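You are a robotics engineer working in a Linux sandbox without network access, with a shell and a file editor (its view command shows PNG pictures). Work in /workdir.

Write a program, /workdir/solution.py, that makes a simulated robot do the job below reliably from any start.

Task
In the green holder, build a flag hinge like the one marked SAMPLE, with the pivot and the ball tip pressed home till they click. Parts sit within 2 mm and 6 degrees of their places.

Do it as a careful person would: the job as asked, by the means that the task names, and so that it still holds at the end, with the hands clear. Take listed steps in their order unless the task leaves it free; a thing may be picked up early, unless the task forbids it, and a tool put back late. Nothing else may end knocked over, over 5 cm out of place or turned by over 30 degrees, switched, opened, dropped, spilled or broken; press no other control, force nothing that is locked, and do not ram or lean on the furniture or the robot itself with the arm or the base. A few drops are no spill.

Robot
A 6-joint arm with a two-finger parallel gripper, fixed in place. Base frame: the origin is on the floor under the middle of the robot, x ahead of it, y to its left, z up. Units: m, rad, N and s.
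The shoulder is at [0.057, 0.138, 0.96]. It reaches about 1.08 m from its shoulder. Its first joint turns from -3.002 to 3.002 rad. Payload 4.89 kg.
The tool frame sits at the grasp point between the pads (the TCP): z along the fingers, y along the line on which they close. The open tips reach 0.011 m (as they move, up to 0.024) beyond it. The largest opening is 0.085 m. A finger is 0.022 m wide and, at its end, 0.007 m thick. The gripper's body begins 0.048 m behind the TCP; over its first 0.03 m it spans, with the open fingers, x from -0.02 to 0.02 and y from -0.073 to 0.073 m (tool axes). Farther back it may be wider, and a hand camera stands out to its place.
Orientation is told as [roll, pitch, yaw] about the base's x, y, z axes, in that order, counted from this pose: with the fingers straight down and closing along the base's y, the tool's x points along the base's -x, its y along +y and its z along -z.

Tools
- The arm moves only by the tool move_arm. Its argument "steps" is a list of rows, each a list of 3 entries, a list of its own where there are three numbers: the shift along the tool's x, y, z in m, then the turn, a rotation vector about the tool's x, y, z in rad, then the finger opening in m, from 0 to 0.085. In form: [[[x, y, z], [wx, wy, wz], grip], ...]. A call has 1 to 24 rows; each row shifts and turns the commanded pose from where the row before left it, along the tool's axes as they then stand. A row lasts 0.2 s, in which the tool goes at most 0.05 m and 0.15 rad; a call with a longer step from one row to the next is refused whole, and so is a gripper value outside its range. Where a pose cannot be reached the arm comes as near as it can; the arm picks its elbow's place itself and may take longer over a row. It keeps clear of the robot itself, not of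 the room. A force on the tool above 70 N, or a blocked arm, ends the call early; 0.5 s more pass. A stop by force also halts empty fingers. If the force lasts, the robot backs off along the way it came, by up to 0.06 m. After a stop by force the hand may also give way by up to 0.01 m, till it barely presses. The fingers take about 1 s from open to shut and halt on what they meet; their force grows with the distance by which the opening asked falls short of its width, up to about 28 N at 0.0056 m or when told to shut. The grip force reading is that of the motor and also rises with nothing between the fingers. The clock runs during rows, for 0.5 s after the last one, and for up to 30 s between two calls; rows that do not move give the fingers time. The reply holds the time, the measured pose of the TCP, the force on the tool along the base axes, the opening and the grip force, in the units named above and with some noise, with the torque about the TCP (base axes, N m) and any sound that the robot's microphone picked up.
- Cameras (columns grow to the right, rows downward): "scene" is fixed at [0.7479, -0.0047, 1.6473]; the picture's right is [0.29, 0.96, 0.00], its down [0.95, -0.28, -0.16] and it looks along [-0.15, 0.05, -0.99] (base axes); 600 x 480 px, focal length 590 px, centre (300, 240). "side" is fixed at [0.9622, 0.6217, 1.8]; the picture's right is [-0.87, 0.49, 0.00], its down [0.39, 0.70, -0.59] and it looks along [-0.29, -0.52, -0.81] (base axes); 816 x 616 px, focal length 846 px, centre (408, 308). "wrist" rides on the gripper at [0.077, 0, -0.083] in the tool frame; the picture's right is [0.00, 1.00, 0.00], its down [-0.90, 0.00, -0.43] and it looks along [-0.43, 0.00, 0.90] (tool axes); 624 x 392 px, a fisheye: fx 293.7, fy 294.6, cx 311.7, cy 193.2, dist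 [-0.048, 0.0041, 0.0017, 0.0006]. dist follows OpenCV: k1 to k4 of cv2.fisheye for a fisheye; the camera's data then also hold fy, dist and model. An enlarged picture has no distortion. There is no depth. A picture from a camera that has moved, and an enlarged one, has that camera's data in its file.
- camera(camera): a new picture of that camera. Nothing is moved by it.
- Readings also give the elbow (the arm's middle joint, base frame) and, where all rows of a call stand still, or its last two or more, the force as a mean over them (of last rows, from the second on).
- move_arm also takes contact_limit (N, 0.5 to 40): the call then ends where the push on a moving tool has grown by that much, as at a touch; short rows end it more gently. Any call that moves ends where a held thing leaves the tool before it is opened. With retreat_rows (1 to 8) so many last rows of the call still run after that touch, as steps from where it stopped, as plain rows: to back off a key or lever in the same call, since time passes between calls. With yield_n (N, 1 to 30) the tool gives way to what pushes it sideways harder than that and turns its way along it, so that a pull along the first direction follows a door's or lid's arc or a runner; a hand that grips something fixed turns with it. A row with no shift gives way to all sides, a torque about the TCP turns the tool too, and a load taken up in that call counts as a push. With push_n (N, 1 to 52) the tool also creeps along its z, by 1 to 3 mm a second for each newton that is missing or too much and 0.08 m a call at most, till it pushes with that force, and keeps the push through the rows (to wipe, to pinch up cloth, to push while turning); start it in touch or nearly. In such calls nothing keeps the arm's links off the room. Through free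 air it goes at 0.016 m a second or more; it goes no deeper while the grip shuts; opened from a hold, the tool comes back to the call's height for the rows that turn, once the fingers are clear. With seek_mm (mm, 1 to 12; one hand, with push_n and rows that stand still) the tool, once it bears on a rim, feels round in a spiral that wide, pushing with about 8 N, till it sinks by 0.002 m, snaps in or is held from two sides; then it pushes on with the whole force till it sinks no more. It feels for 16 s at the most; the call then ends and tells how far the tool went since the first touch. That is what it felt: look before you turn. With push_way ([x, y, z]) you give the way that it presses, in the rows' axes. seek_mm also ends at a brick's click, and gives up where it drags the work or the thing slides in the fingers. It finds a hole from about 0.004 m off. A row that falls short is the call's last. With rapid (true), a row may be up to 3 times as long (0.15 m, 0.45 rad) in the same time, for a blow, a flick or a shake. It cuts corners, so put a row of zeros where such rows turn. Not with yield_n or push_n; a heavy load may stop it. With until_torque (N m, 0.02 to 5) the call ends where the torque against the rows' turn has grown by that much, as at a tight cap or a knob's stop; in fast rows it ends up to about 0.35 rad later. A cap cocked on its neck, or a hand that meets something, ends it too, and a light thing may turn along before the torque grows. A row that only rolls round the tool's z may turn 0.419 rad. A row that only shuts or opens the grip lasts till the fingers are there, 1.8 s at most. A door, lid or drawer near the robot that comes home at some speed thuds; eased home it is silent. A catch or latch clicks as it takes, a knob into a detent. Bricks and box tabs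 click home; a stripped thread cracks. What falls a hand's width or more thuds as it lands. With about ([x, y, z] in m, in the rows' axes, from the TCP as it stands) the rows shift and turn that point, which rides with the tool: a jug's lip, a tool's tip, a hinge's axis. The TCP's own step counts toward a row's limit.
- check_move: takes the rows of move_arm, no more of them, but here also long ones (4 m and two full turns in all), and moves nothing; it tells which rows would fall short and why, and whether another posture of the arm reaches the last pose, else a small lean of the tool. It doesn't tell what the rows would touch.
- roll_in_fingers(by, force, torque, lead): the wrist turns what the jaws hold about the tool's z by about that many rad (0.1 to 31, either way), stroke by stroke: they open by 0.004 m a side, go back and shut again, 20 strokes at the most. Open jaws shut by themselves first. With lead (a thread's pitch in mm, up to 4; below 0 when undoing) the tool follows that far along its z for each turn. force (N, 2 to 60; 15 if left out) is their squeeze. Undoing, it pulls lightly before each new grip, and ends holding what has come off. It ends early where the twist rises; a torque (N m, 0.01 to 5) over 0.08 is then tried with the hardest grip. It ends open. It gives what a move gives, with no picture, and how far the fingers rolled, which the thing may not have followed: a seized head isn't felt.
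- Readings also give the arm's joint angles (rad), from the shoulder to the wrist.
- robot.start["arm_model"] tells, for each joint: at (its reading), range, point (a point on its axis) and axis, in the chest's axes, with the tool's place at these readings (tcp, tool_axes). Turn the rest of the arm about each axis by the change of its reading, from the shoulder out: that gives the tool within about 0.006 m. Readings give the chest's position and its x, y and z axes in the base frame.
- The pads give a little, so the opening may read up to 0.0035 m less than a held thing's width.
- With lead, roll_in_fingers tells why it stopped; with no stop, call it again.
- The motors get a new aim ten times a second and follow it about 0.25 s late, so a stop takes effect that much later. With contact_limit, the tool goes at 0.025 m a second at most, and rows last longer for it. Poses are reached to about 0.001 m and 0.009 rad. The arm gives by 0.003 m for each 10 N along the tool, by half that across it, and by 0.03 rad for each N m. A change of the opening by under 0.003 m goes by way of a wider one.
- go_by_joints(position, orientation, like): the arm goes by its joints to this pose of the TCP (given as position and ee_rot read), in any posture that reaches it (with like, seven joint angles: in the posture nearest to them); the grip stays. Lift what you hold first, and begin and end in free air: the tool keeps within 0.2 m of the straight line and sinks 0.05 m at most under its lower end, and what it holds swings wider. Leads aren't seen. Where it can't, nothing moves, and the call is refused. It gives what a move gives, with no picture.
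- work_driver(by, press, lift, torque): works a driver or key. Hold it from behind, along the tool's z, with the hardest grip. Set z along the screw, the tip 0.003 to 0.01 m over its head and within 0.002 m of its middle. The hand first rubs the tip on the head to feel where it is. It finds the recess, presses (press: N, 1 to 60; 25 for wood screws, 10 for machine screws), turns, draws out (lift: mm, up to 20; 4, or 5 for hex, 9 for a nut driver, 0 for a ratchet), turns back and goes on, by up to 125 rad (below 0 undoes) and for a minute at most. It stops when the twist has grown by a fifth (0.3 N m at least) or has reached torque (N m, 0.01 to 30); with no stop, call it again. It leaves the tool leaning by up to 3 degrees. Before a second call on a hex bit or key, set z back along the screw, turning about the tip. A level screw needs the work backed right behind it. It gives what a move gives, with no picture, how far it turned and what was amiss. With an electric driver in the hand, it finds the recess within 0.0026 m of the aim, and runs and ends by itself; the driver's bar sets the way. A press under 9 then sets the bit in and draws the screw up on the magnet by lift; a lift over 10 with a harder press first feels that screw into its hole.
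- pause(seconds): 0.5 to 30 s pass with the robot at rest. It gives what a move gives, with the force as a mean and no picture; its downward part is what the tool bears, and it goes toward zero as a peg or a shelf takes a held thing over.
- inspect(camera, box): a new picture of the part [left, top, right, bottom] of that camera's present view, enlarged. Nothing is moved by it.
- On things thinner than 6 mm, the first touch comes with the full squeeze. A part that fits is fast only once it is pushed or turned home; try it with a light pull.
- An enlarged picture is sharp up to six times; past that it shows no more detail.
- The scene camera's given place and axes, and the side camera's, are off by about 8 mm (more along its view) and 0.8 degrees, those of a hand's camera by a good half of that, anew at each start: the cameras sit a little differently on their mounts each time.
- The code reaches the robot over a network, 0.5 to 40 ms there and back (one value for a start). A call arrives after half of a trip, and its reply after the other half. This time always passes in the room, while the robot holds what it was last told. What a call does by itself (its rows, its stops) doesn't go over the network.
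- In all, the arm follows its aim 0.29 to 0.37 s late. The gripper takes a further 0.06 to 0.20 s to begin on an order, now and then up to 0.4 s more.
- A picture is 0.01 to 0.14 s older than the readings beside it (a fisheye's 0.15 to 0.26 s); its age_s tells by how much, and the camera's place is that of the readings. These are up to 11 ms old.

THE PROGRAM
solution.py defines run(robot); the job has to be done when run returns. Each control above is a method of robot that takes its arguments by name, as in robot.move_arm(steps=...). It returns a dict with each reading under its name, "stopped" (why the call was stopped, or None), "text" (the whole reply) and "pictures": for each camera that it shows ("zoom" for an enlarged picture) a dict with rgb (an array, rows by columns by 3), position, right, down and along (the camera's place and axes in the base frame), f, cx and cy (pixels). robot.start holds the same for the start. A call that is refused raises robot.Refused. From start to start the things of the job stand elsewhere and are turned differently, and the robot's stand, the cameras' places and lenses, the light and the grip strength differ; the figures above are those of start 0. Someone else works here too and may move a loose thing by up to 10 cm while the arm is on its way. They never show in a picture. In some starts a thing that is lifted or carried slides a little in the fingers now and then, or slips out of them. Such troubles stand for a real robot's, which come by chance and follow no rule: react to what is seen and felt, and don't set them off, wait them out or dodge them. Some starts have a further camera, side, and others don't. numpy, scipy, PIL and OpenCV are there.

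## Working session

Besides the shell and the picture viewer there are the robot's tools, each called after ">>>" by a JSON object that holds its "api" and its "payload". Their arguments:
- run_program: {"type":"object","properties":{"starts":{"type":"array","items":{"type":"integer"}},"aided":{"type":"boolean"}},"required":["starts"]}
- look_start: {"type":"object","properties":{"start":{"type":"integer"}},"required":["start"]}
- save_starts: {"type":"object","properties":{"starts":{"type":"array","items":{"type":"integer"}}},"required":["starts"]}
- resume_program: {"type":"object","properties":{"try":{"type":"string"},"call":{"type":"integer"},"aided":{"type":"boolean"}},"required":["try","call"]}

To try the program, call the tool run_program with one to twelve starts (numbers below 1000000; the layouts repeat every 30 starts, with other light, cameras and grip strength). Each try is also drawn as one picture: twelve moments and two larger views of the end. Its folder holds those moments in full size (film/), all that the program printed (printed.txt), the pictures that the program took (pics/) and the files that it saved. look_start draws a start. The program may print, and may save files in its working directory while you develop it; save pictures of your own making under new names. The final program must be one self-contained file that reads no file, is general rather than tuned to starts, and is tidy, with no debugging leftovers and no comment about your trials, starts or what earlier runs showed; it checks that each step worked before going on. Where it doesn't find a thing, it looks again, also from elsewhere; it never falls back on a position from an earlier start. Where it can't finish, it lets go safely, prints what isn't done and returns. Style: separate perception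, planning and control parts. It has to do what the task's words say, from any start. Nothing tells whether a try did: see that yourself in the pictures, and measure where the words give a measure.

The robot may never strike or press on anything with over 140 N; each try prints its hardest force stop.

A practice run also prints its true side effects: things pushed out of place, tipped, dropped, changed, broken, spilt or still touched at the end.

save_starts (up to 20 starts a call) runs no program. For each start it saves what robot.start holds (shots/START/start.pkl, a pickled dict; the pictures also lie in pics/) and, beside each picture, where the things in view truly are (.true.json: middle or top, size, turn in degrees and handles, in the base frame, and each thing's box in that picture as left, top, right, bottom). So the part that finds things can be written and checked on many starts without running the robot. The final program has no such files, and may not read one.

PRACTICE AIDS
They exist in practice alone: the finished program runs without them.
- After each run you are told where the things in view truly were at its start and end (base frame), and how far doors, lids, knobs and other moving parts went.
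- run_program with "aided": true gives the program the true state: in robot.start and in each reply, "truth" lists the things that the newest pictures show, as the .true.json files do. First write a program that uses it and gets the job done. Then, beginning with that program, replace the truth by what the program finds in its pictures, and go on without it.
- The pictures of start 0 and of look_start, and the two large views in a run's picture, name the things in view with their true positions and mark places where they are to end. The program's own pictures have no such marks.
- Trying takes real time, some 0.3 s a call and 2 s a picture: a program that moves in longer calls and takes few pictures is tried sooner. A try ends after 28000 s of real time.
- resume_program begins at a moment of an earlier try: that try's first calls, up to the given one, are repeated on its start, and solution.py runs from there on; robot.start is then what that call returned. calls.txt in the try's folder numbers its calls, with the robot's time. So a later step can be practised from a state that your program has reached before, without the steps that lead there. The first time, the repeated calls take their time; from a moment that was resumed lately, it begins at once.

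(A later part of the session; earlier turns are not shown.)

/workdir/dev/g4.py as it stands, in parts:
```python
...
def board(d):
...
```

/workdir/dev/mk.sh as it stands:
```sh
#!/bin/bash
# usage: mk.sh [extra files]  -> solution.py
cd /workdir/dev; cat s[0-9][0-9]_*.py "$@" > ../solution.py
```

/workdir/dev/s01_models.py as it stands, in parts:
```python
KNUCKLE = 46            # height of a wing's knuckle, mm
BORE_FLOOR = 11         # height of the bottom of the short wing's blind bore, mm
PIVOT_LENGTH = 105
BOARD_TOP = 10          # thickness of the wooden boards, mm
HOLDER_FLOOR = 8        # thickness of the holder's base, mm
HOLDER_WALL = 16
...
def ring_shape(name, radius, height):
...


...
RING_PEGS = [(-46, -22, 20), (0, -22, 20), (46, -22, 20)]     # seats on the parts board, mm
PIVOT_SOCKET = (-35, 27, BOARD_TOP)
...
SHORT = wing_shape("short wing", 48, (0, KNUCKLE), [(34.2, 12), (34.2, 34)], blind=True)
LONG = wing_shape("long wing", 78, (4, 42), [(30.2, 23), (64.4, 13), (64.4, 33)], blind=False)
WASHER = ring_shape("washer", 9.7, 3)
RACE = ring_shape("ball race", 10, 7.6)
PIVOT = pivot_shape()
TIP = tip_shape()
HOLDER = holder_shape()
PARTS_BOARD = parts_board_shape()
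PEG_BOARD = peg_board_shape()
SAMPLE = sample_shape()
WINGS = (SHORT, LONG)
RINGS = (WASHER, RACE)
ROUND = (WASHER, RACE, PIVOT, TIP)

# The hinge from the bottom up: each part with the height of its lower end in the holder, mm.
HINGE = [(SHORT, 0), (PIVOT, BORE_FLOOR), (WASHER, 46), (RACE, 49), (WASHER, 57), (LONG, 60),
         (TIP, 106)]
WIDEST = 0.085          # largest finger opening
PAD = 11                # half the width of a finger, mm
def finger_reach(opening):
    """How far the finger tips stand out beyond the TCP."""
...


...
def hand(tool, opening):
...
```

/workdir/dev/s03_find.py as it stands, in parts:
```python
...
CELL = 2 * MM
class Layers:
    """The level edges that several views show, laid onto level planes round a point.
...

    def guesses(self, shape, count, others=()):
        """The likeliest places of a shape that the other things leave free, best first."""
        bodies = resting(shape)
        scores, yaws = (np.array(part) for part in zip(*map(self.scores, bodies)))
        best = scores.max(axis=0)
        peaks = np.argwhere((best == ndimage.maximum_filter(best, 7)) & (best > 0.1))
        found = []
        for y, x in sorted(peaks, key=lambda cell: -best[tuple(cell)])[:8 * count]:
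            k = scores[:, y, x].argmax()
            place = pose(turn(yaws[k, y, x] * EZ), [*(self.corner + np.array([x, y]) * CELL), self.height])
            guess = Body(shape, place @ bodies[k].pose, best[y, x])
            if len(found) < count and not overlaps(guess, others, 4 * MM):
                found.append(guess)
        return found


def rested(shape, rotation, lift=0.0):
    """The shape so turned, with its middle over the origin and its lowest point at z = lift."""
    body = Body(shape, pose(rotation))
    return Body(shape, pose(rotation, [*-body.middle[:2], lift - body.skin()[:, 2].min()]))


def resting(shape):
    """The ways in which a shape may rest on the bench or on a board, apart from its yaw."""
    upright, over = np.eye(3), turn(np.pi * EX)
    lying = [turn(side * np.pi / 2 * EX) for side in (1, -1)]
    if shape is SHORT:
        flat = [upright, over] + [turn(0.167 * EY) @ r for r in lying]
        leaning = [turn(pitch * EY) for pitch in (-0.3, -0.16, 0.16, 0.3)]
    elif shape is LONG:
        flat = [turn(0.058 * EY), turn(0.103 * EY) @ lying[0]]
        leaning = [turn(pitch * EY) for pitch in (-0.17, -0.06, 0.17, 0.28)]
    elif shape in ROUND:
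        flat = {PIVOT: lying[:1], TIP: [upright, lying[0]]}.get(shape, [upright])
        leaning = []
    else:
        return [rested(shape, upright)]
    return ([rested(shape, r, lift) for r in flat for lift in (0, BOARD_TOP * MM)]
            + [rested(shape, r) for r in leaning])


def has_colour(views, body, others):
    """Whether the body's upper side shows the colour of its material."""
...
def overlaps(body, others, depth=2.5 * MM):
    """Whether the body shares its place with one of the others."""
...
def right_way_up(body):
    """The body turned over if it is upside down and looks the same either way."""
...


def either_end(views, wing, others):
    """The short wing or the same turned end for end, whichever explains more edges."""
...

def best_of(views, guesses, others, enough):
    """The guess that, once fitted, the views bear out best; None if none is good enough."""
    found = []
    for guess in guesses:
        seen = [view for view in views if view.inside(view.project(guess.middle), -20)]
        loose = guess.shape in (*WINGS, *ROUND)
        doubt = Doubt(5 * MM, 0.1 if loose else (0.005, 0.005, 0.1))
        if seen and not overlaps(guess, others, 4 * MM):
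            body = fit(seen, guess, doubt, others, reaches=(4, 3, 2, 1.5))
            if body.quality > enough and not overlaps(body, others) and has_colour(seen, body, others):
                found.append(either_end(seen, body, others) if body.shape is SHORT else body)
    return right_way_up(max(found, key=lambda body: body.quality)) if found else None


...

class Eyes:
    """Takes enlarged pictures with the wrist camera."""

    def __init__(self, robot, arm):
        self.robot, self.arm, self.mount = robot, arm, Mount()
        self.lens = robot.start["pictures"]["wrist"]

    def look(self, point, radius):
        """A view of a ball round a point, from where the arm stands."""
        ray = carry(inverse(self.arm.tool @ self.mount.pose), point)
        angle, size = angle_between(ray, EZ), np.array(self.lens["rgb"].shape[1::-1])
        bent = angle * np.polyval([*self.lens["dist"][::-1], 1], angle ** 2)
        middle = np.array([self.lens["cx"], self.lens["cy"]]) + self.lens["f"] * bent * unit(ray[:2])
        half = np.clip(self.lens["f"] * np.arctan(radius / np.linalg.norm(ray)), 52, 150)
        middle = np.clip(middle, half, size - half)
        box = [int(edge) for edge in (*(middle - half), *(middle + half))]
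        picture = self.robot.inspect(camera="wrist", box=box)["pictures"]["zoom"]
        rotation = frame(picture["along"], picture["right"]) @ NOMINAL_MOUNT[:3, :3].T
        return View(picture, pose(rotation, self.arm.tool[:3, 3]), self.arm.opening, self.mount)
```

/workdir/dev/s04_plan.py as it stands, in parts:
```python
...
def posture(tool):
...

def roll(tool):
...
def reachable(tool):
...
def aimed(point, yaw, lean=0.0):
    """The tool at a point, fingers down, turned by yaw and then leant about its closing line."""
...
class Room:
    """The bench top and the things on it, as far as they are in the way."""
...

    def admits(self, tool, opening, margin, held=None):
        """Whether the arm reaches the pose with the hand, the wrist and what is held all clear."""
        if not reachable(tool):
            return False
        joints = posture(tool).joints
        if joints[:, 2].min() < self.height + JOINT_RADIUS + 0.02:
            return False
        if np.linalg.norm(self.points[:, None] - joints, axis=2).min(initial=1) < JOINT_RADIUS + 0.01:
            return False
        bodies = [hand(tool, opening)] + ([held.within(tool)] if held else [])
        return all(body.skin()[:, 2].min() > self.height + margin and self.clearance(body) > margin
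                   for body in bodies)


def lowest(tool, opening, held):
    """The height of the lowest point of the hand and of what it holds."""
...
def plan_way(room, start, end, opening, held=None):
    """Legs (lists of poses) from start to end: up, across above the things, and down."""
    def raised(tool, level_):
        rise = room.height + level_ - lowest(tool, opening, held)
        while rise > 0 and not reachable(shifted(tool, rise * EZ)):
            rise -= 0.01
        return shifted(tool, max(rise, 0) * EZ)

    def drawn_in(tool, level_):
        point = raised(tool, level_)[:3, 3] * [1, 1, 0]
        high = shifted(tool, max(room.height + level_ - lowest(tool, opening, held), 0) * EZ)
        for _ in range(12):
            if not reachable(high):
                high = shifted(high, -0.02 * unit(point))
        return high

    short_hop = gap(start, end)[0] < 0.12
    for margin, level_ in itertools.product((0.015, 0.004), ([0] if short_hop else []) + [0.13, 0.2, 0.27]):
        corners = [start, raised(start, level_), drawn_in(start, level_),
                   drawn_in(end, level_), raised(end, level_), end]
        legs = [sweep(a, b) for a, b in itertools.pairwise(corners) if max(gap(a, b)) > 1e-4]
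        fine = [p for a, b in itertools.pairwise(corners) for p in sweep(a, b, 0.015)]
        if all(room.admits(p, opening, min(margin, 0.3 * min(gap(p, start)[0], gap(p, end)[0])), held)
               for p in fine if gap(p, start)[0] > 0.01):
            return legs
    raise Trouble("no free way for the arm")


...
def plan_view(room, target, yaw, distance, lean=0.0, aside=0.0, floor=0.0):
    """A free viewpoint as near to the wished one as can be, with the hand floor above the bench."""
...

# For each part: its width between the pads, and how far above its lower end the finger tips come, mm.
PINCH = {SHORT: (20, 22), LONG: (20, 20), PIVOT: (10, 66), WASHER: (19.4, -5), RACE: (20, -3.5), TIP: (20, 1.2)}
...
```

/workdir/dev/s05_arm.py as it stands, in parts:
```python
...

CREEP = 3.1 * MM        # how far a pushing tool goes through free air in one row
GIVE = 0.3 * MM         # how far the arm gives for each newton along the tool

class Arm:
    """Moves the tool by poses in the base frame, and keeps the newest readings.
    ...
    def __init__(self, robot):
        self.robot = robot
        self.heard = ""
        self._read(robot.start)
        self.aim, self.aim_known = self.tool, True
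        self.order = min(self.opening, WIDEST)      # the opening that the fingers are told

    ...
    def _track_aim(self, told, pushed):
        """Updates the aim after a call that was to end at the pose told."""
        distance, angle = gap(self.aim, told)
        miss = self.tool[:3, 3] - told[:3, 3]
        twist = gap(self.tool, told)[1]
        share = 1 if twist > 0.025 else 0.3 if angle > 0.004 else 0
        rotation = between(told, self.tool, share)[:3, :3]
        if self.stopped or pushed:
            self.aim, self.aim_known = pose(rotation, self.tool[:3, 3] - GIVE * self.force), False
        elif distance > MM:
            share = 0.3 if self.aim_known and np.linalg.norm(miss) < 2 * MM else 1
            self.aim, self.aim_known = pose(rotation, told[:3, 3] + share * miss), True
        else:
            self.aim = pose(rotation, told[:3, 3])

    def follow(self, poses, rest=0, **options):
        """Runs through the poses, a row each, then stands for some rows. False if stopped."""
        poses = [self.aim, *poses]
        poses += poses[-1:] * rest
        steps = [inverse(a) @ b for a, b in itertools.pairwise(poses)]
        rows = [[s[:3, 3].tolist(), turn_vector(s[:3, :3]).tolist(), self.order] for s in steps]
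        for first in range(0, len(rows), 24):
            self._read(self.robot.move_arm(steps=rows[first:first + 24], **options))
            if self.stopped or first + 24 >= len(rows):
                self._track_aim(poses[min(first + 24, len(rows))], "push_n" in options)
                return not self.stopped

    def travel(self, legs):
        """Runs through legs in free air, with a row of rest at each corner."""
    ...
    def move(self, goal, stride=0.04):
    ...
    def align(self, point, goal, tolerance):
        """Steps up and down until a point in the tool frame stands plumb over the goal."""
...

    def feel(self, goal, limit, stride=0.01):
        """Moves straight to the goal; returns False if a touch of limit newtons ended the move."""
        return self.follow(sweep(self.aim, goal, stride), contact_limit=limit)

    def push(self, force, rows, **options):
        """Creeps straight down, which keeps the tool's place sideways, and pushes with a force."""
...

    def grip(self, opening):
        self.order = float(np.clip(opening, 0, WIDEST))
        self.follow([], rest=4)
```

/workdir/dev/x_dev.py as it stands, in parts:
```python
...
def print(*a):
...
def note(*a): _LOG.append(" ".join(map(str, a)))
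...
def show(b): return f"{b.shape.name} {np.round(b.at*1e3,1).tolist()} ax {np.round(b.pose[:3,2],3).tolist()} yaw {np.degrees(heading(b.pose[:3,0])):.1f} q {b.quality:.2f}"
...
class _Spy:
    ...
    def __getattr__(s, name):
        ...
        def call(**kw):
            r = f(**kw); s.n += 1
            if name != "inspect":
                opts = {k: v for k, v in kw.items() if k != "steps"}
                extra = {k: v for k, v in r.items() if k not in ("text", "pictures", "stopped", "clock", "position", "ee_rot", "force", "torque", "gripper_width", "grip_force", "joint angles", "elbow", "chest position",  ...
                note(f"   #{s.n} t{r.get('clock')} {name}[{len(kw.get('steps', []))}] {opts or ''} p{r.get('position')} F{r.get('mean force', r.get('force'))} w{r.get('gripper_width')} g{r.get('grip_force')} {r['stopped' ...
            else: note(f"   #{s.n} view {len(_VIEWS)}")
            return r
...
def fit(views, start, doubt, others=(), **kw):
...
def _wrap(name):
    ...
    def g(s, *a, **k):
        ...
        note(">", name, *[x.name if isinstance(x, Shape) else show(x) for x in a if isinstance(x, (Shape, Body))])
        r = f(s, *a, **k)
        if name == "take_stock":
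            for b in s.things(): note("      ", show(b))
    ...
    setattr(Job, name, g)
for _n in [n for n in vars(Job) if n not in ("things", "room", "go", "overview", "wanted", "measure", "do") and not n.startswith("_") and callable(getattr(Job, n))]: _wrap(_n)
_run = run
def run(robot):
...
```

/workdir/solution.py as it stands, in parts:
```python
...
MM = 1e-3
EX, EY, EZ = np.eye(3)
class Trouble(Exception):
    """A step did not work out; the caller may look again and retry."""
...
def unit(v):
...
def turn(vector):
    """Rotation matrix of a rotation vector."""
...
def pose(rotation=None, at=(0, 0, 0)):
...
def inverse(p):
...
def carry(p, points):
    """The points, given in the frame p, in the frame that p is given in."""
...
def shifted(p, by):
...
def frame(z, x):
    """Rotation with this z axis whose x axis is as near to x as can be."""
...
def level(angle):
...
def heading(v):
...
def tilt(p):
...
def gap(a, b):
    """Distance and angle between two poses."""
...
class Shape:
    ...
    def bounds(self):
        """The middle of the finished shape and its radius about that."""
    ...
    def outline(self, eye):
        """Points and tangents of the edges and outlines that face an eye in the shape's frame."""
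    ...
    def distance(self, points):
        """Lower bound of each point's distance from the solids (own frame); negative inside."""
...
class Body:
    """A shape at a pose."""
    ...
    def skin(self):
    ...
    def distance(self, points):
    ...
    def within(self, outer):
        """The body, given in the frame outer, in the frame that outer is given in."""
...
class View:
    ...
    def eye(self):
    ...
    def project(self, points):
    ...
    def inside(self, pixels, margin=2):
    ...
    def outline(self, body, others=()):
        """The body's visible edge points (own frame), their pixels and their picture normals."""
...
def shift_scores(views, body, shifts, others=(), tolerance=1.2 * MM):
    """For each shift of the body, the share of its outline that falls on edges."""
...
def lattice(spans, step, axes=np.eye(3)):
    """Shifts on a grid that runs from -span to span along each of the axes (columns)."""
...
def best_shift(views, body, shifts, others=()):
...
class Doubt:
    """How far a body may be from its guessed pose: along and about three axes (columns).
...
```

View /workdir/pics/a.png

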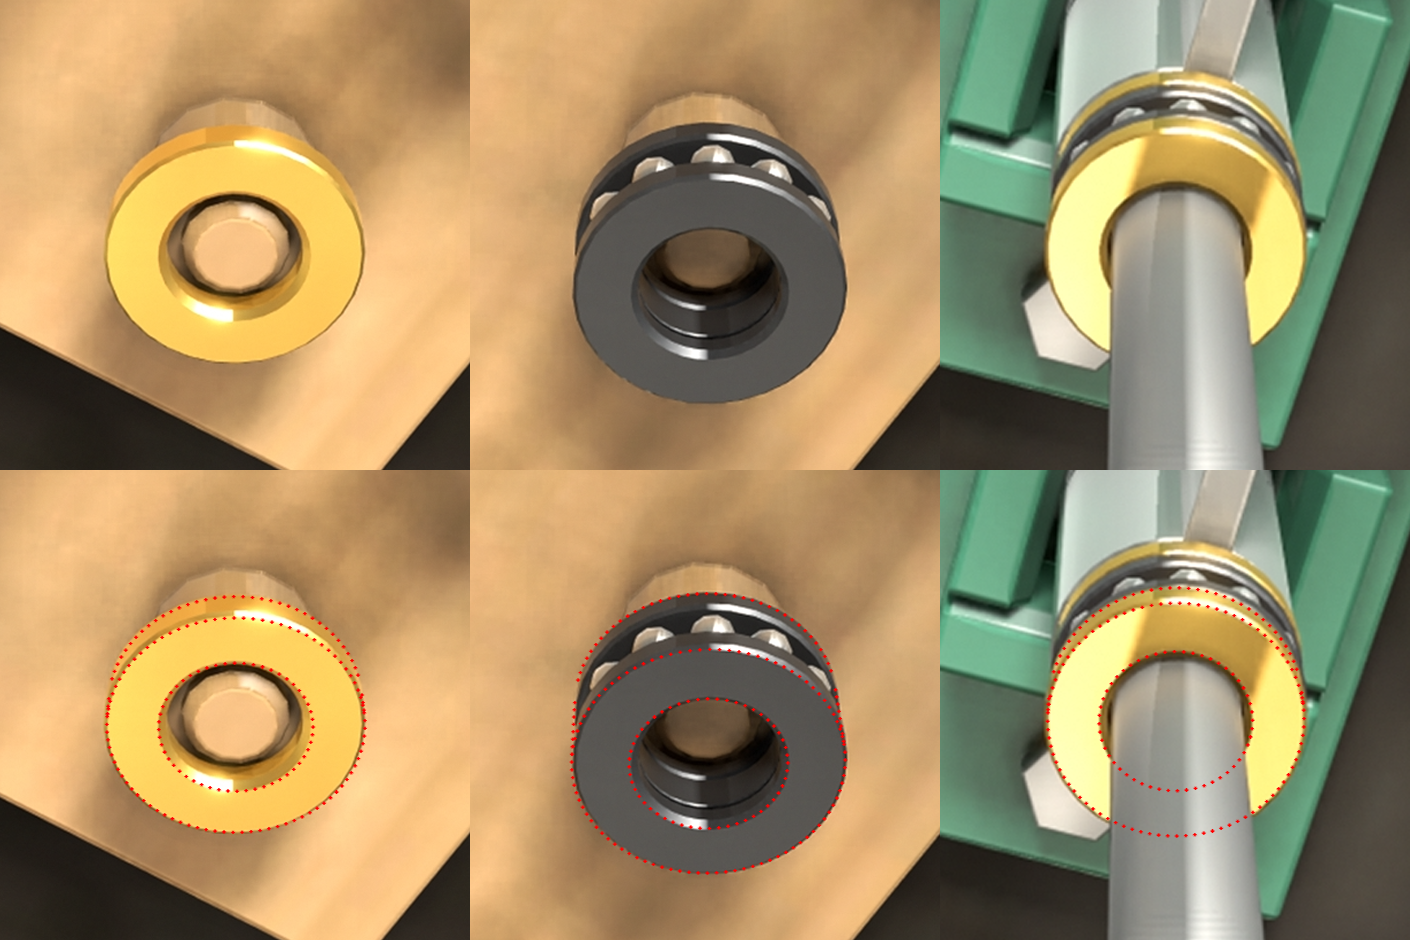

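View /workdir/start0/pics/000_side.png

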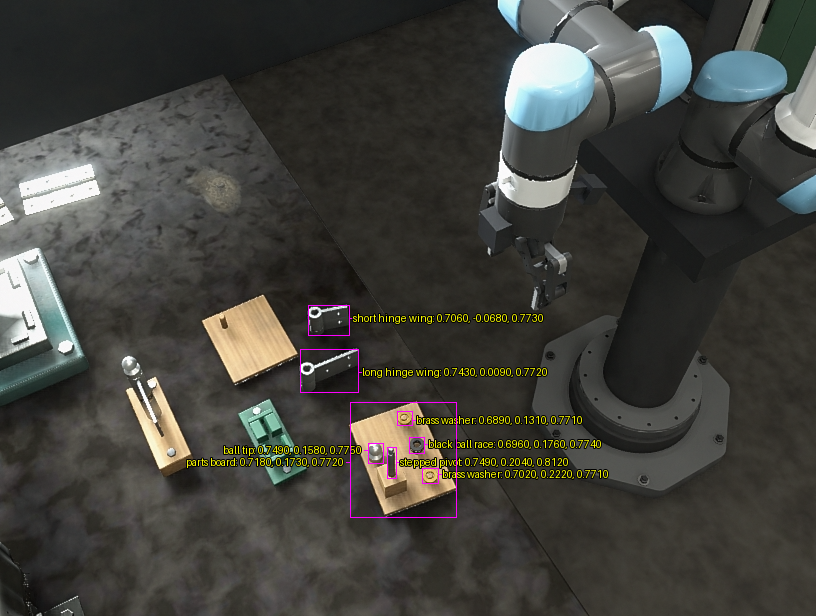

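```bash
cd /workdir; python - <<'EOF'
p='/workdir/dev/s01_models.py'; s=open(p).read()
s=s.replace('WASHER = ring_shape("washer", 9.7, 3)','WASHER = ring_shape("washer", 9.85, 3)')
s=s.replace("BORE_FLOOR = 11 ","BORE_FLOOR = 11.5 ").replace("BORE_FLOOR = 11.5         #","BORE_FLOOR = 11.5       #")
s=s.replace("ROUND = (WASHER, RACE, PIVOT, TIP)\n","ROUND = (WASHER, RACE, PIVOT, TIP)\nPRESSED = (PIVOT, TIP)\n")
open(p,'w').write(s)

p='/workdir/dev/s03_find.py'; s=open(p).read()
a=s.index("    def guesses("); b=s.index("def rested(")
s=s[:a]+'''    def guesses(self, shape, count, others=()):
        """The likeliest places of a shape that the other things leave free: standing, and lying."""
        found = []
        for lying in (False, True):
            stances = [body for body in resting(shape) if (abs(body.pose[2, 2]) < 0.7) == lying]
            if stances:
                free = (guess for guess in self._peaks(stances) if not overlaps(guess, others, 4 * MM))
                found += itertools.islice(free, count)
        return found

    def _peaks(self, stances):
        if stances[0].shape.name + str(len(stances)) not in self.known:
            pass
'''+s[b:]
a=s.index("    def _peaks(self, stances):"); b=s.index("def rested(")
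s=s[:a]+'''    def _peaks(self, stances):
        scores, yaws = (np.array(part) for part in zip(*map(self.scores, stances)))
        best = scores.max(axis=0)
        peaks = np.argwhere((best == ndimage.maximum_filter(best, 7)) & (best > 0.1))
        for y, x in sorted(peaks, key=lambda cell: -best[tuple(cell)])[:80]:
            k = scores[:, y, x].argmax()
            place = pose(turn(yaws[k, y, x] * EZ), [*(self.corner + np.array([x, y]) * CELL), self.height])
            yield Body(stances[k].shape, place @ stances[k].pose, best[y, x])


'''+s[b:]
s=s.replace("flat = {PIVOT: lying[:1], TIP: [upright, lying[0]]}.get(shape, [upright])","flat = {PIVOT: [upright, lying[0]], TIP: [upright, turn(1.66 * EX)], RACE: [upright, lying[0]]}.get(shape, [upright])")
a=s.index("def best_of("); b=s.index("class Eyes:")
s=s[:a]+'''def refit(views, guess, others, **options):
    """Fits a body near a guess. Boards and short round parts that seem level are taken to be so."""
    flat = guess.shape not in (*WINGS, *ROUND) or (guess.shape in (*RINGS, TIP) and tilt(guess.pose) < 0.15)
    if flat:
        rotation = frame(EZ, guess.pose[:3, 0])
        guess = Body(guess.shape, pose(rotation, guess.middle - rotation @ guess.shape.bounds[0]))
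    return fit(views, guess, Doubt((5 * MM, 5 * MM, 3 * MM), (0.004, 0.004, 0.1) if flat else 0.1), others, **options)


def best_of(views, guesses, others, enough):
    """The guess that, once fitted, the views bear out best; None if none is good enough."""
    found = []
    for guess in guesses:
        seen = [view for view in views if view.inside(view.project(guess.middle), -20)]
        if seen and not overlaps(guess, others, 4 * MM):
            body = refit(seen, guess, others, reaches=(4, 3, 2, 1.5))
            if body.quality > enough and not overlaps(body, others) and has_colour(seen, body, others):
                found.append(either_end(seen, body, others) if body.shape is SHORT else body)
    return right_way_up(max(found, key=lambda body: body.quality)) if found else None


def places_on(views, board, shape, others):
    """Where the parts board may hold a part of a shape."""
    seats = RING_PEGS if shape in RINGS else [PIVOT_SOCKET] if shape is PIVOT else []
    places = [Body(shape, board.pose @ pose(None, np.array(seat) * MM)) for seat in seats]
    if shape is TIP:
        middle = Body(TIP, board.pose @ pose(None, BOARD_TOP * MM * EZ))
        shifts = lattice((0.066, 0.046, 0), 2 * MM, board.pose[:3, :3])
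        for shift in shifts[np.argsort(-shift_scores(views, middle, shifts))[:400]]:
            place = Body(TIP, shifted(middle.pose, shift))
            if len(places) < 5 and not overlaps(place, [*others, *places]):
                places.append(place)
    return places


def find_again(views, body, others):
    """The body as the views show it close to where it was; None if it is not there."""
    guess = best_shift(views[:1], body, lattice((6 * MM, 6 * MM, 2 * MM), MM), others)
    seen = refit(views, guess, others)
    return seen if seen.quality > 0.45 and has_colour(views, seen, others) else None


def find_held(view, held):
    """A part between the pads, in the tool frame, which may have slid or swung since last seen."""
    axes, others = view.tool[:3, :3], []
    pads = np.array([0, 0, finger_reach(view.opening) - 6 * MM])
    guesses = []
    for swing in (0, -0.07, 0.07, -0.15, 0.15, -0.25, 0.25, -0.37, 0.37):
        swung = held.within(view.tool @ pose(turn(swing * EY), pads - turn(swing * EY) @ pads))
        guess = best_shift([view], swung, lattice((3 * MM, MM, 12 * MM), MM, axes), others)
        guesses.append((guess.quality - 0.4 * abs(swing), guess, swung))
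    _, guess, swung = max(guesses, key=lambda option: option[0])
    doubt = Doubt((0.8 * MM, 0.5 * MM, 4 * MM), (0.02, 0.05, 0.05), axes, carry(inverse(held.pose), pads))
    seen = fit([view], guess, doubt, guess=swung)
    return seen.within(inverse(view.tool)) if seen.quality > 0.4 else None


def find_over(views, seat, others):
    """A part at its seat in the hinge or caught anywhere above it; None if it is not there."""
    guess = best_shift(views, seat, lattice((MM, MM, 0.05), MM) + 0.04 * EZ, others)
    seen = fit(views, guess, Doubt((1.5 * MM, 1.5 * MM, 3 * MM), (0.02, 0.02, 0.1)), others)
    there = seen.quality > 0.5 and seen.at[2] > seat.at[2] - 2.2 * MM and has_colour(views, seen, others)
    return seen if there else None


'''+s[b:]
open(p,'w').write(s)

p='/workdir/dev/s04_plan.py'; s=open(p).read()
s=s.replace("+ [0.13, 0.2, 0.27]","+ [0.13, 0.2, 0.27]")
a=s.index("# For each part: its width between the pads")
s=s[:a]+'''# How far above a standing part's lower end the finger tips come, mm.
PINCH_HEIGHT = {SHORT: 22, LONG: 20, PIVOT: 66, WASHER: -5, RACE: -3.5, TIP: 2.5}
# How far from a lying part's lower end the lowest corner of the pads comes, mm.
CORNER_HEIGHT = {SHORT: 41, LONG: 41, PIVOT: 68, WASHER: 2, RACE: 6, TIP: 11}


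class Grasp:
    """The tool's pose in a part's frame, the part's width there, and what it costs to use.

    In a snug grasp the fingers, opened no more than they must, go on until they touch.
    """

    def __init__(self, tool, width, cost, snug=False):
        self.tool, self.width, self.cost, self.snug = tool, width, cost, snug
        self.opening = width + (5 if snug else 12) * MM


def thickness(shape):
    return (10 if shape is PIVOT else 20) * MM


def stands(part):
    return tilt(part.pose) < 0.6


def pinches(part, floor):
    """Grasps across a standing part's axis that keep the finger tips above the height floor."""
    width, wish = thickness(part.shape), PINCH_HEIGHT[part.shape] * MM
    depth = max(wish, floor + MM - part.at[2])
    if part.shape in WINGS:
        yaws = [(side + off, 0.5 * abs(off)) for side in (0, np.pi) for off in (0, -0.25, 0.25, -0.45, 0.45)]
    else:
        yaws = [(yaw, 0.0) for yaw in np.arange(24) * np.pi / 12]
    for (yaw, cost), lean in itertools.product(yaws, (0, -0.15, 0.15, -0.3, 0.3, -0.45, 0.45)):
        low_side = -np.sign(lean) * PAD * MM
        rotation = aimed((0, 0, 0), yaw, lean)[:3, :3]
        aside = abs(lean) * low_side
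        rise = abs(np.sin(lean)) * abs(low_side - aside)
        tool = pose(rotation, (depth + rise) * EZ - rotation @ [aside, 0, finger_reach(width)])
        yield Grasp(tool, width, cost + 2 * abs(lean), snug=depth > wish + 2 * MM)


def side_pinches(room, part):
    """Grasps across a lying part's axis, with the hand leant toward the end that belongs on top.

    The fingers go as far past the axis as the bench, the boards and the part's own leaf allow.
    """
    width, height = thickness(part.shape), CORNER_HEIGHT[part.shape] * MM
    leans = (0.25, 0.35, 0.45) if part.shape in WINGS else (0.6, 0.72, 0.84)
    rolls = np.arange(-16, 17) * 0.05 if part.shape in WINGS else (0, -0.2, 0.2)
    for roll_, lean, side in itertools.product(rolls, leans, (1, -1)):
        out = level(heading(part.pose[2, :3]) + roll_)
        rotation = frame(-np.cos(lean) * out - np.sin(lean) * EZ, side * EZ)
        corner = rotation @ [side * PAD * MM, 0, finger_reach(width)]
        for depth in np.array([9, 7, 5.5, 4.5, 4, 3.5, 3, 2.5, 2]) * MM:
            grasp = Grasp(pose(rotation, height * EZ - depth * out - corner), width, 8 * MM / depth, snug=True)
            shut, opened = hand(grasp.tool, width + 2 * MM), hand(part.pose @ grasp.tool, grasp.opening)
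            if (part.shape.distance(shut.skin()).min() > 0 and room.is_clear(opened, 0)):
                yield grasp
                break


def clasps(part):
    """Grasps on the two ends of a lying wing's knuckle."""
    for roll_, side in itertools.product((0, -0.3, 0.3), (1, -1)):
        out = level(heading(part.pose[2, :3]) + roll_)
        rotation = frame(-out, side * np.cross(out, EZ))
        tool = pose(rotation, KNUCKLE / 2 * MM * EZ + (finger_reach(KNUCKLE * MM) - 5 * MM) * out)
        yield Grasp(tool, KNUCKLE * MM, abs(roll_))


def ease(room, tool, opening, back, above):
    """The cost of coming to a tool pose from one that is shifted by back; infinite if it cannot be."""
    way = [shifted(tool, share * back) for share in (0, 0.3, 0.6, 1)]
    if not all(room.admits(p, opening, 0) for p in way):
        return np.inf
    clearance = min(room.clearance(hand(p, opening), above) for p in way)
    return (1.2 * max(0, 1 - clearance / (7 * MM)) + 0.6 * max(0, 1 - posture(way[-1]).slack / 0.04)
            + 0.3 * max(0, abs(roll(tool)) - 2.4))


class Place:
    """Poses, each with a cost, at which a part may be set down, and the height where it enters."""

    def __init__(self, poses, entry):
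        self.poses, self.entry = poses, entry


def seat_of(holder, shape, height):
    return Body(shape, holder.pose @ pose(turn(np.pi * EZ * (shape is LONG)), height * MM * EZ))


def place_in_hinge(seat, floor):
    """The place of a part whose seat lies over the holder's floor at the given height."""
    yaws = [0] if seat.shape in WINGS else np.arange(24) * np.pi / 12
    entry = {SHORT: HOLDER_WALL, PIVOT: KNUCKLE}.get(seat.shape, BORE_FLOOR + PIVOT_LENGTH)
    return Place([(0.0, seat.pose @ pose(turn(yaw * EZ))) for yaw in yaws], floor + entry * MM)


def place_on_bench(room, holder, stances, near):
    """Free spots on the bench between the holder and the robot, for a part in one of the stances."""
    along, inward = holder.pose[:3, 0], -holder.pose[:3, 1] * np.sign(holder.pose[:3, 1] @ holder.at)
    spots = []
    for x, y in itertools.product(np.arange(-8, 10) * 0.04, (0.02, 0.06, 0.1, 0.14)):
        at = np.array([*(holder.at + x * along + y * inward)[:2], room.height])
        free = np.linalg.norm((room.points - at)[:, :2], axis=1).min() - stances[0].radius
        if free > 0.012:
            spots.append((15 * max(0, 0.05 - free) + 2 * np.linalg.norm((at - near)[:2]), at))
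    spots = sorted(spots, key=lambda spot: spot[0])[:14]
    return Place([(cost, pose(turn(yaw * EZ), at) @ stance.pose) for cost, at in spots
                  for stance in stances for yaw in np.arange(24) * np.pi / 12], room.height)


def letting_go(held, target, opening):
    """The tool pose at which a part is let go. A ring slides the last bit, as the fingers stick out."""
    tool = target @ inverse(held.pose)
    if held.shape in RINGS:
        tool = shifted(tool, max(0, target[2, 3] + 1.5 * MM - lowest(tool, opening, None)) * EZ)
    return tool


def plan_placing(room, held, opening, place, near):
    """The cheapest (cost, pose of the part) for setting the held part down at a place."""
    best = np.inf, None
    options = [(cost + 0.08 * abs(roll(tool) - roll(near)), target) for cost, target in place.poses
               for tool in [target @ inverse(held.pose)] if reachable(tool)]
    for cost, target in sorted(options, key=lambda option: option[0]):
        if cost >= best[0] - 0.05:
            break
        rise = place.entry - Body(held.shape, target).skin()[:, 2].min() + 0.025
        cost += ease(room, letting_go(held, target, opening), opening, rise * EZ, room.height + 0.012)
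        best = min(best, (cost, target), key=lambda option: option[0])
    return best


def plan_grasp(room, part, grasps, place, start):
    """The cheapest grasp with which the part can be both picked up and set down at a place."""
    best = np.inf, None
    options = [(grasp.cost + 0.08 * abs(roll(tool) - roll(start)), grasp, tool) for grasp in grasps
               for tool in [part.pose @ grasp.tool] if reachable(tool) and reachable(shifted(tool, 0.05 * EZ))]
    tried = 0
    for cost, grasp, tool in sorted(options, key=lambda option: option[0]):
        if cost >= best[0] or (best[1] and tried > 12):
            break
        cost += ease(room, tool, grasp.opening, -0.06 * tool[:3, 2], part.skin()[:, 2].min() + MM)
        if cost < best[0]:
            tried += 1
            cost += plan_placing(room, Body(part.shape, inverse(grasp.tool)), grasp.opening, place, tool)[0]
            best = min(best, (cost, grasp), key=lambda option: option[0])
    return best[1]


def plan_handling(room, holder, part, goal, start):
    """A grasp and a place for a part: the goal if that can be, else a spot from which it can."""
    def on_bench(rotations):
        return place_on_bench(room, holder, [rested(part.shape, r) for r in rotations], part.middle)

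    def options():
        if stands(part):
            yield list(pinches(part, room.height)), goal
            yield list(pinches(part, room.height)), on_bench([np.eye(3)])
            return
        grasps = list(side_pinches(room, part))
        if part.shape not in WINGS:
            yield grasps, goal
        yield grasps, on_bench([np.eye(3)])
        lying = [body.pose[:3, :3] for body in resting(part.shape) if abs(body.pose[2, 2]) < 0.3][::2]
        yield grasps + (list(clasps(part)) if part.shape in WINGS else []), on_bench(lying)

    for grasps, place in options():
        grasp = plan_grasp(room, part, grasps, place, start)
        if grasp:
            return grasp, place
    raise Trouble(f"there is no way to take hold of the {part.shape.name}")
'''
s=s.replace('''        bodies = [hand(tool, opening)] + ([held.within(tool)] if held else [])
        return all(body.skin()[:, 2].min() > self.height + margin and self.clearance(body) > margin
                   for body in bodies)
''','''        return self.is_clear(hand(tool, opening), margin) and (not held or self.is_clear(held.within(tool), margin))
''')
s=s.replace('''    def admits(self''','''    def is_clear(self, body, margin):
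        return body.skin()[:, 2].min() > self.height + margin and self.clearance(body) > margin

    def admits(self''')
open(p,'w').write(s)

p='/workdir/dev/s05_arm.py'; s=open(p).read()
s=s.replace("CREEP = 3.1 * MM        # how far a pushing tool goes through free air in one row\n","CREEP = 0.45 * MM       # how far a pushing tool goes through free air, for each row and newton\nSCATTER = 0.45 * MM     # how far from its aim the tool comes to rest\n")
s=s.replace("self.aim, self.aim_known = self.tool, True","self.aim, self.aim_variance = self.tool, SCATTER ** 2")
a=s.index("        if self.stopped or pushed:"); b=s.index("    def follow(")
s=s[:a]+'''        if self.stopped or pushed:
            self.aim, self.aim_variance = pose(rotation, self.tool[:3, 3] - GIVE * self.force), (2 * MM) ** 2
            return
        variance = self.aim_variance + (0.006 * distance) ** 2 + max(0, np.linalg.norm(miss) - 1.5 * MM) ** 2
        share = variance / (variance + SCATTER ** 2) if distance > MM else 0
        self.aim, self.aim_variance = pose(rotation, told[:3, 3] + share * miss), (1 - share) * variance

'''+s[b:]
a=s.index("    def feel("); b=s.index("    def grip(")
s=s[:a]+'''    def push(self, way, force, rows):
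        """Creeps along a direction, which keeps the tool's place sideways, and pushes with a force."""
        if not self.follow([], rest=rows, push_n=force, push_way=(way @ self.aim[:3, :3]).tolist()):
            raise Trouble(f"the arm was stopped while pushing: {self.stopped}")

    def creep(self, way, length, force):
        """Creeps on by a length or until it gets no further; returns what is left of the length."""
        end, left, before = self.tool[:3, 3] @ way + length, length, np.inf
        while left > 0.7 * MM and before - left > 0.4 * MM:
            gentle = force if left > 6 * MM else min(force, 2.5)
            self.push(way, gentle, int(np.clip((left - 2 * MM) / (CREEP * gentle), 2, 20)))
            before, left = left, end - self.tool[:3, 3] @ way
        return left

    @property
    def clicks(self):
        """How many snap joints have been heard to take, less those heard to come apart."""
        return self.heard.count("snap") + self.heard.count("click") - self.heard.count("pop")

'''+s[b:]
open(p,'w').write(s)
EOF
cat > dev/s06_job.py <<'EOF'

# ======================================================================================
# The job
# ======================================================================================

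USUAL_BENCH = 0.75      # where the search for the bench top begins
ATTEMPTS = 14           # how often the bench is looked over anew after a mishap


class Job:
    """Keeps track of what stands where, and builds the hinge part by part."""

    def __init__(self, robot):
        self.arm = Arm(robot)
        self.eyes = Eyes(robot, self.arm)
        self.height = USUAL_BENCH
        self.holder = None
        self.fixtures = []      # the holder and the sample
        self.loose = []         # boards, and parts that are not built in yet
        self.built = []         # the hinge so far, from the bottom up
        self.held = None        # the part in the hand, in the tool frame
        self.surveys = 0

    def things(self, without=None):
        return [body for body in (*self.fixtures, *self.loose, *self.built) if body is not without]

    def room(self, without=None):
        return Room(self.height, self.things(without))

    def go(self, tool):
        self.arm.travel(plan_way(self.room(), self.arm.aim, tool, self.arm.opening, self.held))

    def look_at(self, point, radius, yaw, lean=0.0, distance=0.22):
        self.go(plan_view(self.room(), point, yaw, distance, lean, floor=0.1))
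        return self.eyes.look(point, radius)

    # ---- finding things ----

    def overview(self, bearing, radius=0.83, yaw=0.0):
        """A view of the bench from above, at a bearing and a distance from the robot."""
        point = radius * level(bearing) + self.height * EZ
        above = (radius - 0.07) * level(bearing) + (self.height + 0.38) * EZ
        self.go(aimed(above if not yaw else point + 0.3 * EZ - 0.1 * level(bearing + yaw), bearing + yaw))
        return self.eyes.look(point, 0.225)

    def find_holder(self):
        """Sweeps the bench from above until the holder is found."""
        views = []
        for bearing in (0, -0.25, 0.25, 0.5, -0.5, 0.75, -0.75, 1.0, -1.0, 1.25, -1.25):
            views.append(self.overview(bearing))
            layers = Layers(views[-3:], 0.85 * level(bearing) + self.height * EZ, 0.35)
            holder = best_of(views, layers.guesses(HOLDER, 3), [], 0.4)
            if holder and len(views) > 1:
                return holder
        raise Trouble("the green holder was not found")

    def calibrate(self, holder):
        """Measures the holder and the camera's mount from several sides."""
        out, room = heading(holder.at), Room(self.height, [])
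        views, holders = [], []
        for yaw, lean, aside in ((0, -0.3, 0), (0, 0.3, 0.25), (1.3, 0, -0.3), (2.4, -0.2, 0.2),
                                 (-1.3, 0, 0.3), (-2.4, -0.2, -0.2)):
            self.go(plan_view(room, holder.middle, out + yaw, 0.3, lean, aside, floor=0.18))
            view = self.eyes.look(holder.middle, 0.07)
            guess = best_shift([view], holder, lattice((0.02, 0.02, 0.008), 1.3 * MM, view.eye[:3, :3]))
            seen = fit([view], guess, Doubt(0.01, 0.03))
            if seen.quality > 0.45:
                views.append(view)
                holders.append(seen)
        if len(views) < 4:
            raise Trouble("the holder could not be measured")
        self.holder = calibrate(views, holders, self.eyes.mount)
        self.height = self.holder.at[2] - HOLDER_FLOOR * MM
        self.fixtures = [self.holder]

    def missing(self):
        """The shapes that should be lying about and have not been found, the plainest first."""
        order = [PARTS_BOARD, PEG_BOARD, LONG, SHORT, PIVOT, RACE, WASHER, TIP]
        shapes = [PARTS_BOARD, PEG_BOARD, *(shape for shape, _ in HINGE[len(self.built):])]
        for body in self.loose:
            shapes.remove(body.shape)
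        return sorted(shapes, key=order.index)

    def search(self, views):
        """Adds the missing things that the views show."""
        out = level(heading(self.holder.at))
        spread = np.abs(self.holder.pose[:2, :2]) @ [0.58, 0.3]
        layers = Layers(views, np.array([*(self.holder.at - 0.06 * out)[:2], self.height]), spread)
        if len(self.fixtures) == 1:
            sample = best_of(views, layers.guesses(SAMPLE, 6), self.fixtures, 0.4)
            self.fixtures += [sample] if sample else []
        for shape in self.missing():
            others = self.things()
            usual = [place for board in self.loose if board.shape is PARTS_BOARD
                     for place in places_on(views, board, shape, others)]
            found = (best_of(views, usual, others, 0.5)
                     or best_of(views, layers.guesses(shape, 8, others), others, 0.55 if shape in ROUND else 0.42))
            self.loose += [found] if found else []

    def take_stock(self):
        """Looks over the bench and finds the boards and the loose parts anew."""
        out, views, known = heading(self.holder.at), [], self.loose
        for radius, yaw in ((0.83, 0), (0.72, 0), (0.9, 0.01)):
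            self.surveys += 1
            bearings = out + np.array([-0.56, -0.33, -0.11, 0.11, 0.33]) + 0.11 * (self.surveys % 2 == 0)
            if heading(self.arm.tool[:3, 3]) > out:
                bearings = bearings[::-1]
            views += [self.overview(bearing, radius, yaw) for bearing in bearings]
            self.loose = [] if self.loose is known else self.loose
            self.search(views)
            if not self.missing():
                break

    def next_seat(self):
        shape, height = HINGE[len(self.built)]
        return seat_of(self.holder, shape, height)

    def view_hinge(self, middle, radius):
        """Two slanted views of a part of the hinge."""
        out = heading(self.holder.pose[:3, 1] * np.sign(self.holder.pose[:3, 1] @ self.holder.at))
        return [self.look_at(middle, radius, out + side * 0.7, -0.25) for side in (-1, 1)]

    def review(self):
        """Looks whether the next part has got into the hinge, or is caught over its seat."""
        seat = self.next_seat()
        views = self.view_hinge(seat.middle + 0.02 * EZ, seat.radius + 0.045)
        seen = find_over(views, seat, [*self.fixtures, *self.built])
        if seen and seen.at[2] < seat.at[2] + 2.2 * MM and tilt(seen.pose) < 0.06:
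            self.built.append(seen)
            return None
        return seen

    # ---- picking up ----

    def check_surroundings(self, view):
        """Follows small shifts of the loose things in a view; larger ones call for a new survey."""
        for body in self.loose:
            others = self.things(without=body)
            if len(view.outline(body, others)[0]) > 60 and view.inside(view.project(body.middle), 30):
                seen = find_again([view], body, others)
                if seen is None:
                    raise Trouble(f"the {body.shape.name} is not where it was")
                body.pose = seen.pose

    def standoff(self, part, grasp, clear):
        """The grasp's tool pose, drawn back until the hand is clear above the part."""
        tool = part.pose @ grasp.tool
        back = (part.skin()[:, 2].max() + clear - lowest(tool, grasp.opening, None)) / -tool[2, 2]
        while back > 0 and not reachable(shifted(tool, -back * tool[:3, 2])):
            back -= 0.01
        return shifted(tool, -back * tool[:3, 2])

    def pick_up(self, part, grasp):
        self.arm.order = grasp.opening + 0.02
        views = []
        for clear in (0.08, 0.012):
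            self.go(self.standoff(part, grasp, clear))
            if not views:
                self.check_surroundings(self.eyes.look(part.middle, 0.1))
            views.append(self.eyes.look(part.middle, part.radius + 0.008))
            seen = find_again(views, part, self.things(without=part))
            if seen is None:
                raise Trouble(f"the {part.shape.name} is not where it was")
            part.pose = seen.pose
        self.arm.order = grasp.opening
        tool, before = part.pose @ grasp.tool, self.standoff(part, grasp, 0.004)
        self.arm.move(before)
        tips = finger_reach(grasp.opening) * EZ
        self.arm.align(tips, carry(before, tips), (0.45 if grasp.snug else 0.7) * MM)
        length, beyond = (tool[:3, 3] - self.arm.tool[:3, 3]) @ tool[:3, 2], 2.5 * MM * grasp.snug
        if self.arm.creep(tool[:3, 2], length + beyond, 5) - beyond > 2 * MM:
            raise Trouble(f"the fingers met something beside the {part.shape.name}")
        self.arm.grip(0)
        if not -4 * MM < self.arm.opening - grasp.width < 2.5 * MM:
            raise Trouble(f"the fingers missed the {part.shape.name}")
        self.loose = [body for body in self.loose if body is not part]
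        self.held = part.within(inverse(self.arm.tool))
        self.arm.shift((0.05 if part.shape is PIVOT else 0.035) * EZ, 0.01)

    # ---- setting down ----

    def measure_held(self):
        body = self.held.within(self.arm.tool)
        seen = find_held(self.eyes.look(body.middle, body.radius + 0.02), self.held)
        if seen is None:
            raise Trouble(f"the {body.shape.name} is not seen in the fingers")
        self.held = seen

    def line_up(self, place, offset):
        """Brings the held part to just over a place; returns the pose that it is to take there."""
        shape, opening = self.held.shape, self.arm.opening + 0.01
        for _ in range(4):
            _, target = plan_placing(self.room(), self.held, opening, place, self.arm.aim)
            if target is None:
                raise Trouble(f"there is no way to set the {shape.name} down")
            rise = place.entry - Body(shape, target).skin()[:, 2].min()
            hover = shifted(target, (rise + 0.02) * EZ) @ inverse(self.held.pose)
            if gap(self.arm.tool, hover)[0] < 0.012 and gap(self.arm.tool, hover)[1] < 0.12 and self.held.quality:
                break
            self.go(hover)
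            self.measure_held()
        over = shifted(target, (rise + 0.004) * EZ + offset)
        self.arm.move(over @ inverse(self.held.pose))
        self.arm.align(self.held.at, over[:3, 3], (0.35 if shape is SHORT else 0.5) * MM)
        return target

    def set_down(self, place):
        """Lowers the held part until it is at its place, and lifts it for a new try if it catches."""
        shape = self.held.shape
        self.held.quality = 0
        for nudge in (0, 0, 1.2, -1.2, 2.2, -2.2):
            offset = nudge * MM * unit(self.arm.tool[:3, 0] * [1, 1, 0])
            if shape is SHORT:
                offset = (nudge / 3 - 0.6) * MM * self.holder.pose[:3, 0]
            target = self.line_up(place, offset)
            start = self.arm.tool[2, 3]
            length = start - letting_go(self.held, target, self.arm.opening + 0.01)[2, 3]
            beyond = 0 if shape in RINGS else 4 * MM
            left = self.arm.creep(-EZ, length + beyond, 5) - beyond
            if left < (5 if shape in PRESSED else 2) * MM:
                return Body(shape, target)
            self.arm.shift((start + 0.016 - self.arm.tool[2, 3]) * EZ, 0.01)
            self.measure_held()
        raise Trouble(f"the {shape.name} does not go into its place")

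    def press(self):
        """Pushes the held part down until every snap joint of the hinge has clicked."""
        wanted = sum(body.shape in PRESSED for body in self.built) + 1
        for force in (6, 9, 12, 15):
            self.arm.push(-EZ, force, 6)
            if self.arm.clicks >= wanted:
                break
        self.arm.push(-EZ, 2, 4)

    def release(self, body):
        """Opens the fingers a little and draws them up until they are clear of the part."""
        self.arm.grip(self.arm.opening + 0.01)
        self.held = None
        top = max(other.skin()[:, 2].max() for other in (body, *self.built)
                  if np.linalg.norm((other.at - body.at)[:2]) < 0.03)
        self.arm.shift(max(top + 0.012 - lowest(self.arm.tool, self.arm.opening, None), 0.02) * EZ)

    def add_next(self):
        """Takes the next part to the hinge, or to a spot from which it can be taken there."""
        seat = self.next_seat()
        parts = [body for body in self.loose if body.shape is seat.shape]
        if not parts:
            raise Trouble(f"the {seat.shape.name} was not found")
        part, goal = max(parts, key=lambda body: body.at[2]), place_in_hinge(seat, self.holder.at[2])
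        grasp, place = plan_handling(self.room(part), self.holder, part, goal, self.arm.aim)
        self.pick_up(part, grasp)
        placed = self.set_down(place)
        if place is goal and seat.shape in PRESSED:
            self.press()
        self.release(placed)
        if place is not goal:
            self.loose.append(placed)
            return
        count = len(self.built)
        self.review()
        if len(self.built) == count:
            raise Trouble(f"the {seat.shape.name} is not seen at its seat")

    def do(self):
        self.arm.grip(WIDEST)
        self.calibrate(self.find_holder())
        self.take_stock()
        while len(self.built) < len(HINGE):
            self.add_next()


def run(robot):
    job = Job(robot)
    try:
        job.do()
    except Trouble as trouble:
        print(trouble)
EOF
python - <<'EOF'
p='/workdir/dev/x_dev.py'; s=open(p).read()
s=s.replace('''opts = {k: v for k, v in kw.items() if k != "steps"}''','''opts = " ".join(f"{k}={v}" for k, v in kw.items() if k not in ("steps", "push_way"))''')
s=s.replace('''{name}[{len(kw.get('steps', []))}] {opts or ''} p{r.get('position')}''','''{name.replace('move_arm','')}[{len(kw.get('steps', []))}] {opts or ''} p{np.round(np.array(r.get('position'))*1e3,1).tolist()}''')
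s=s.replace('''("things", "room", "go", "overview", "wanted", "measure", "do")''','''("things", "room", "go", "overview", "missing", "standoff", "next_seat", "look_at", "view_hinge", "do")''')
s=s.replace("        r = f(s, *a, **k)\n","        try: r = f(s, *a, **k)\n        except Trouble as e:\n            if not getattr(e, 'noted', 0): note('!!', e); e.noted = 1\n            raise\n")
s=s.replace('''if name == "take_stock":''','''if name == "search":''')
s=s.replace('''_run = run''','''_plan_handling = plan_handling
def plan_handling(room, holder, part, goal, start):
    t = _time.process_time(); g, p = _plan_handling(room, holder, part, goal, start)
    T = part.pose @ g.tool
    note("      plan", "goal" if p is goal else "bench", f"cost {g.cost:.2f} snug {g.snug} tool z {np.round(T[:3,2],2).tolist()} y {np.round(T[:3,1],2).tolist()} {_time.process_time()-t:.1f}s")
    return g, p
_run = run''')
open(p,'w').write(s)
EOF
cat > dev/lg.sh <<'EOF'
#!/bin/bash
# usage: lg.sh RUN [from-pattern]  -> condensed log without the moves
cat /workdir/runs/$1/log.txt | grep -vE "^   #[0-9]+ view" | grep -E "^[>!<]|heard|stopped|      (plan|held|mount)|^      (fit|  ?[a-z])|^[a-z]" | cut -c1-190
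EOF
chmod +x dev/lg.sh; cd dev; ./mk.sh x_dev.py; python -c "exec(open('/workdir/solution.py').read())"
```

```text
(no output)
```

>>> {"api": "run_program", "payload": {"starts": [0]}}

```text
start 0: the program ran to its end; ended at 471 s after 256 calls; force stops 0; side effects: fl tip is still touched; picture: runs/012_start0/film.png
truly, at the start (base frame, m): short hinge wing middle [0.706, -0.068, 0.773], turned 164.0 degrees; brass washer middle [0.702, 0.222, 0.771], turned -98.0 degrees; black ball race middle [0.696, 0.176, 0.774], turned -98.0 degrees; brass washer middle [0.689, 0.131, 0.771], turned -98.0 degrees; long hinge wing middle [0.743, 0.009, 0.772], turned 179.0 degrees; stepped pivot middle [0.749, 0.204, 0.812], turned -98.0 degrees; ball tip middle [0.749, 0.158, 0.775], turned 85.0 degrees; parts board middle [0.718, 0.173, 0.772], turned -98.0 degrees
truly, at the end (base frame, m): short hinge wing middle [0.86, 0.066, 0.781], turned -90.0 degrees; brass washer middle [0.861, 0.085, 0.805], turned -108.0 degrees; black ball race middle [0.86, 0.085, 0.811], turned -89.0 degrees; brass washer middle [0.861, 0.085, 0.816], turned -103.0 degrees; long hinge wing middle [0.86, 0.119, 0.84], turned 91.0 degrees; stepped pivot middle [0.86, 0.085, 0.823], turned -106.0 degrees; ball tip middle [0.861, 0.087, 0.907], turned 76.0 degrees; parts board middle [0.718, 0.173, 0.772], turned -98.0 degrees; parts board middle [0.82, -0.105, 0.768], turned -90.0 degrees; raking hook middle [1.24, 0.229, 0.937], turned -87.0 degrees
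truly, parts that move: press ram slides from 0 (shut) to 86 (open) mm: -0 at the start, -0 to -0 on the way, -0 at the end
the ball tip does not go into its place
```

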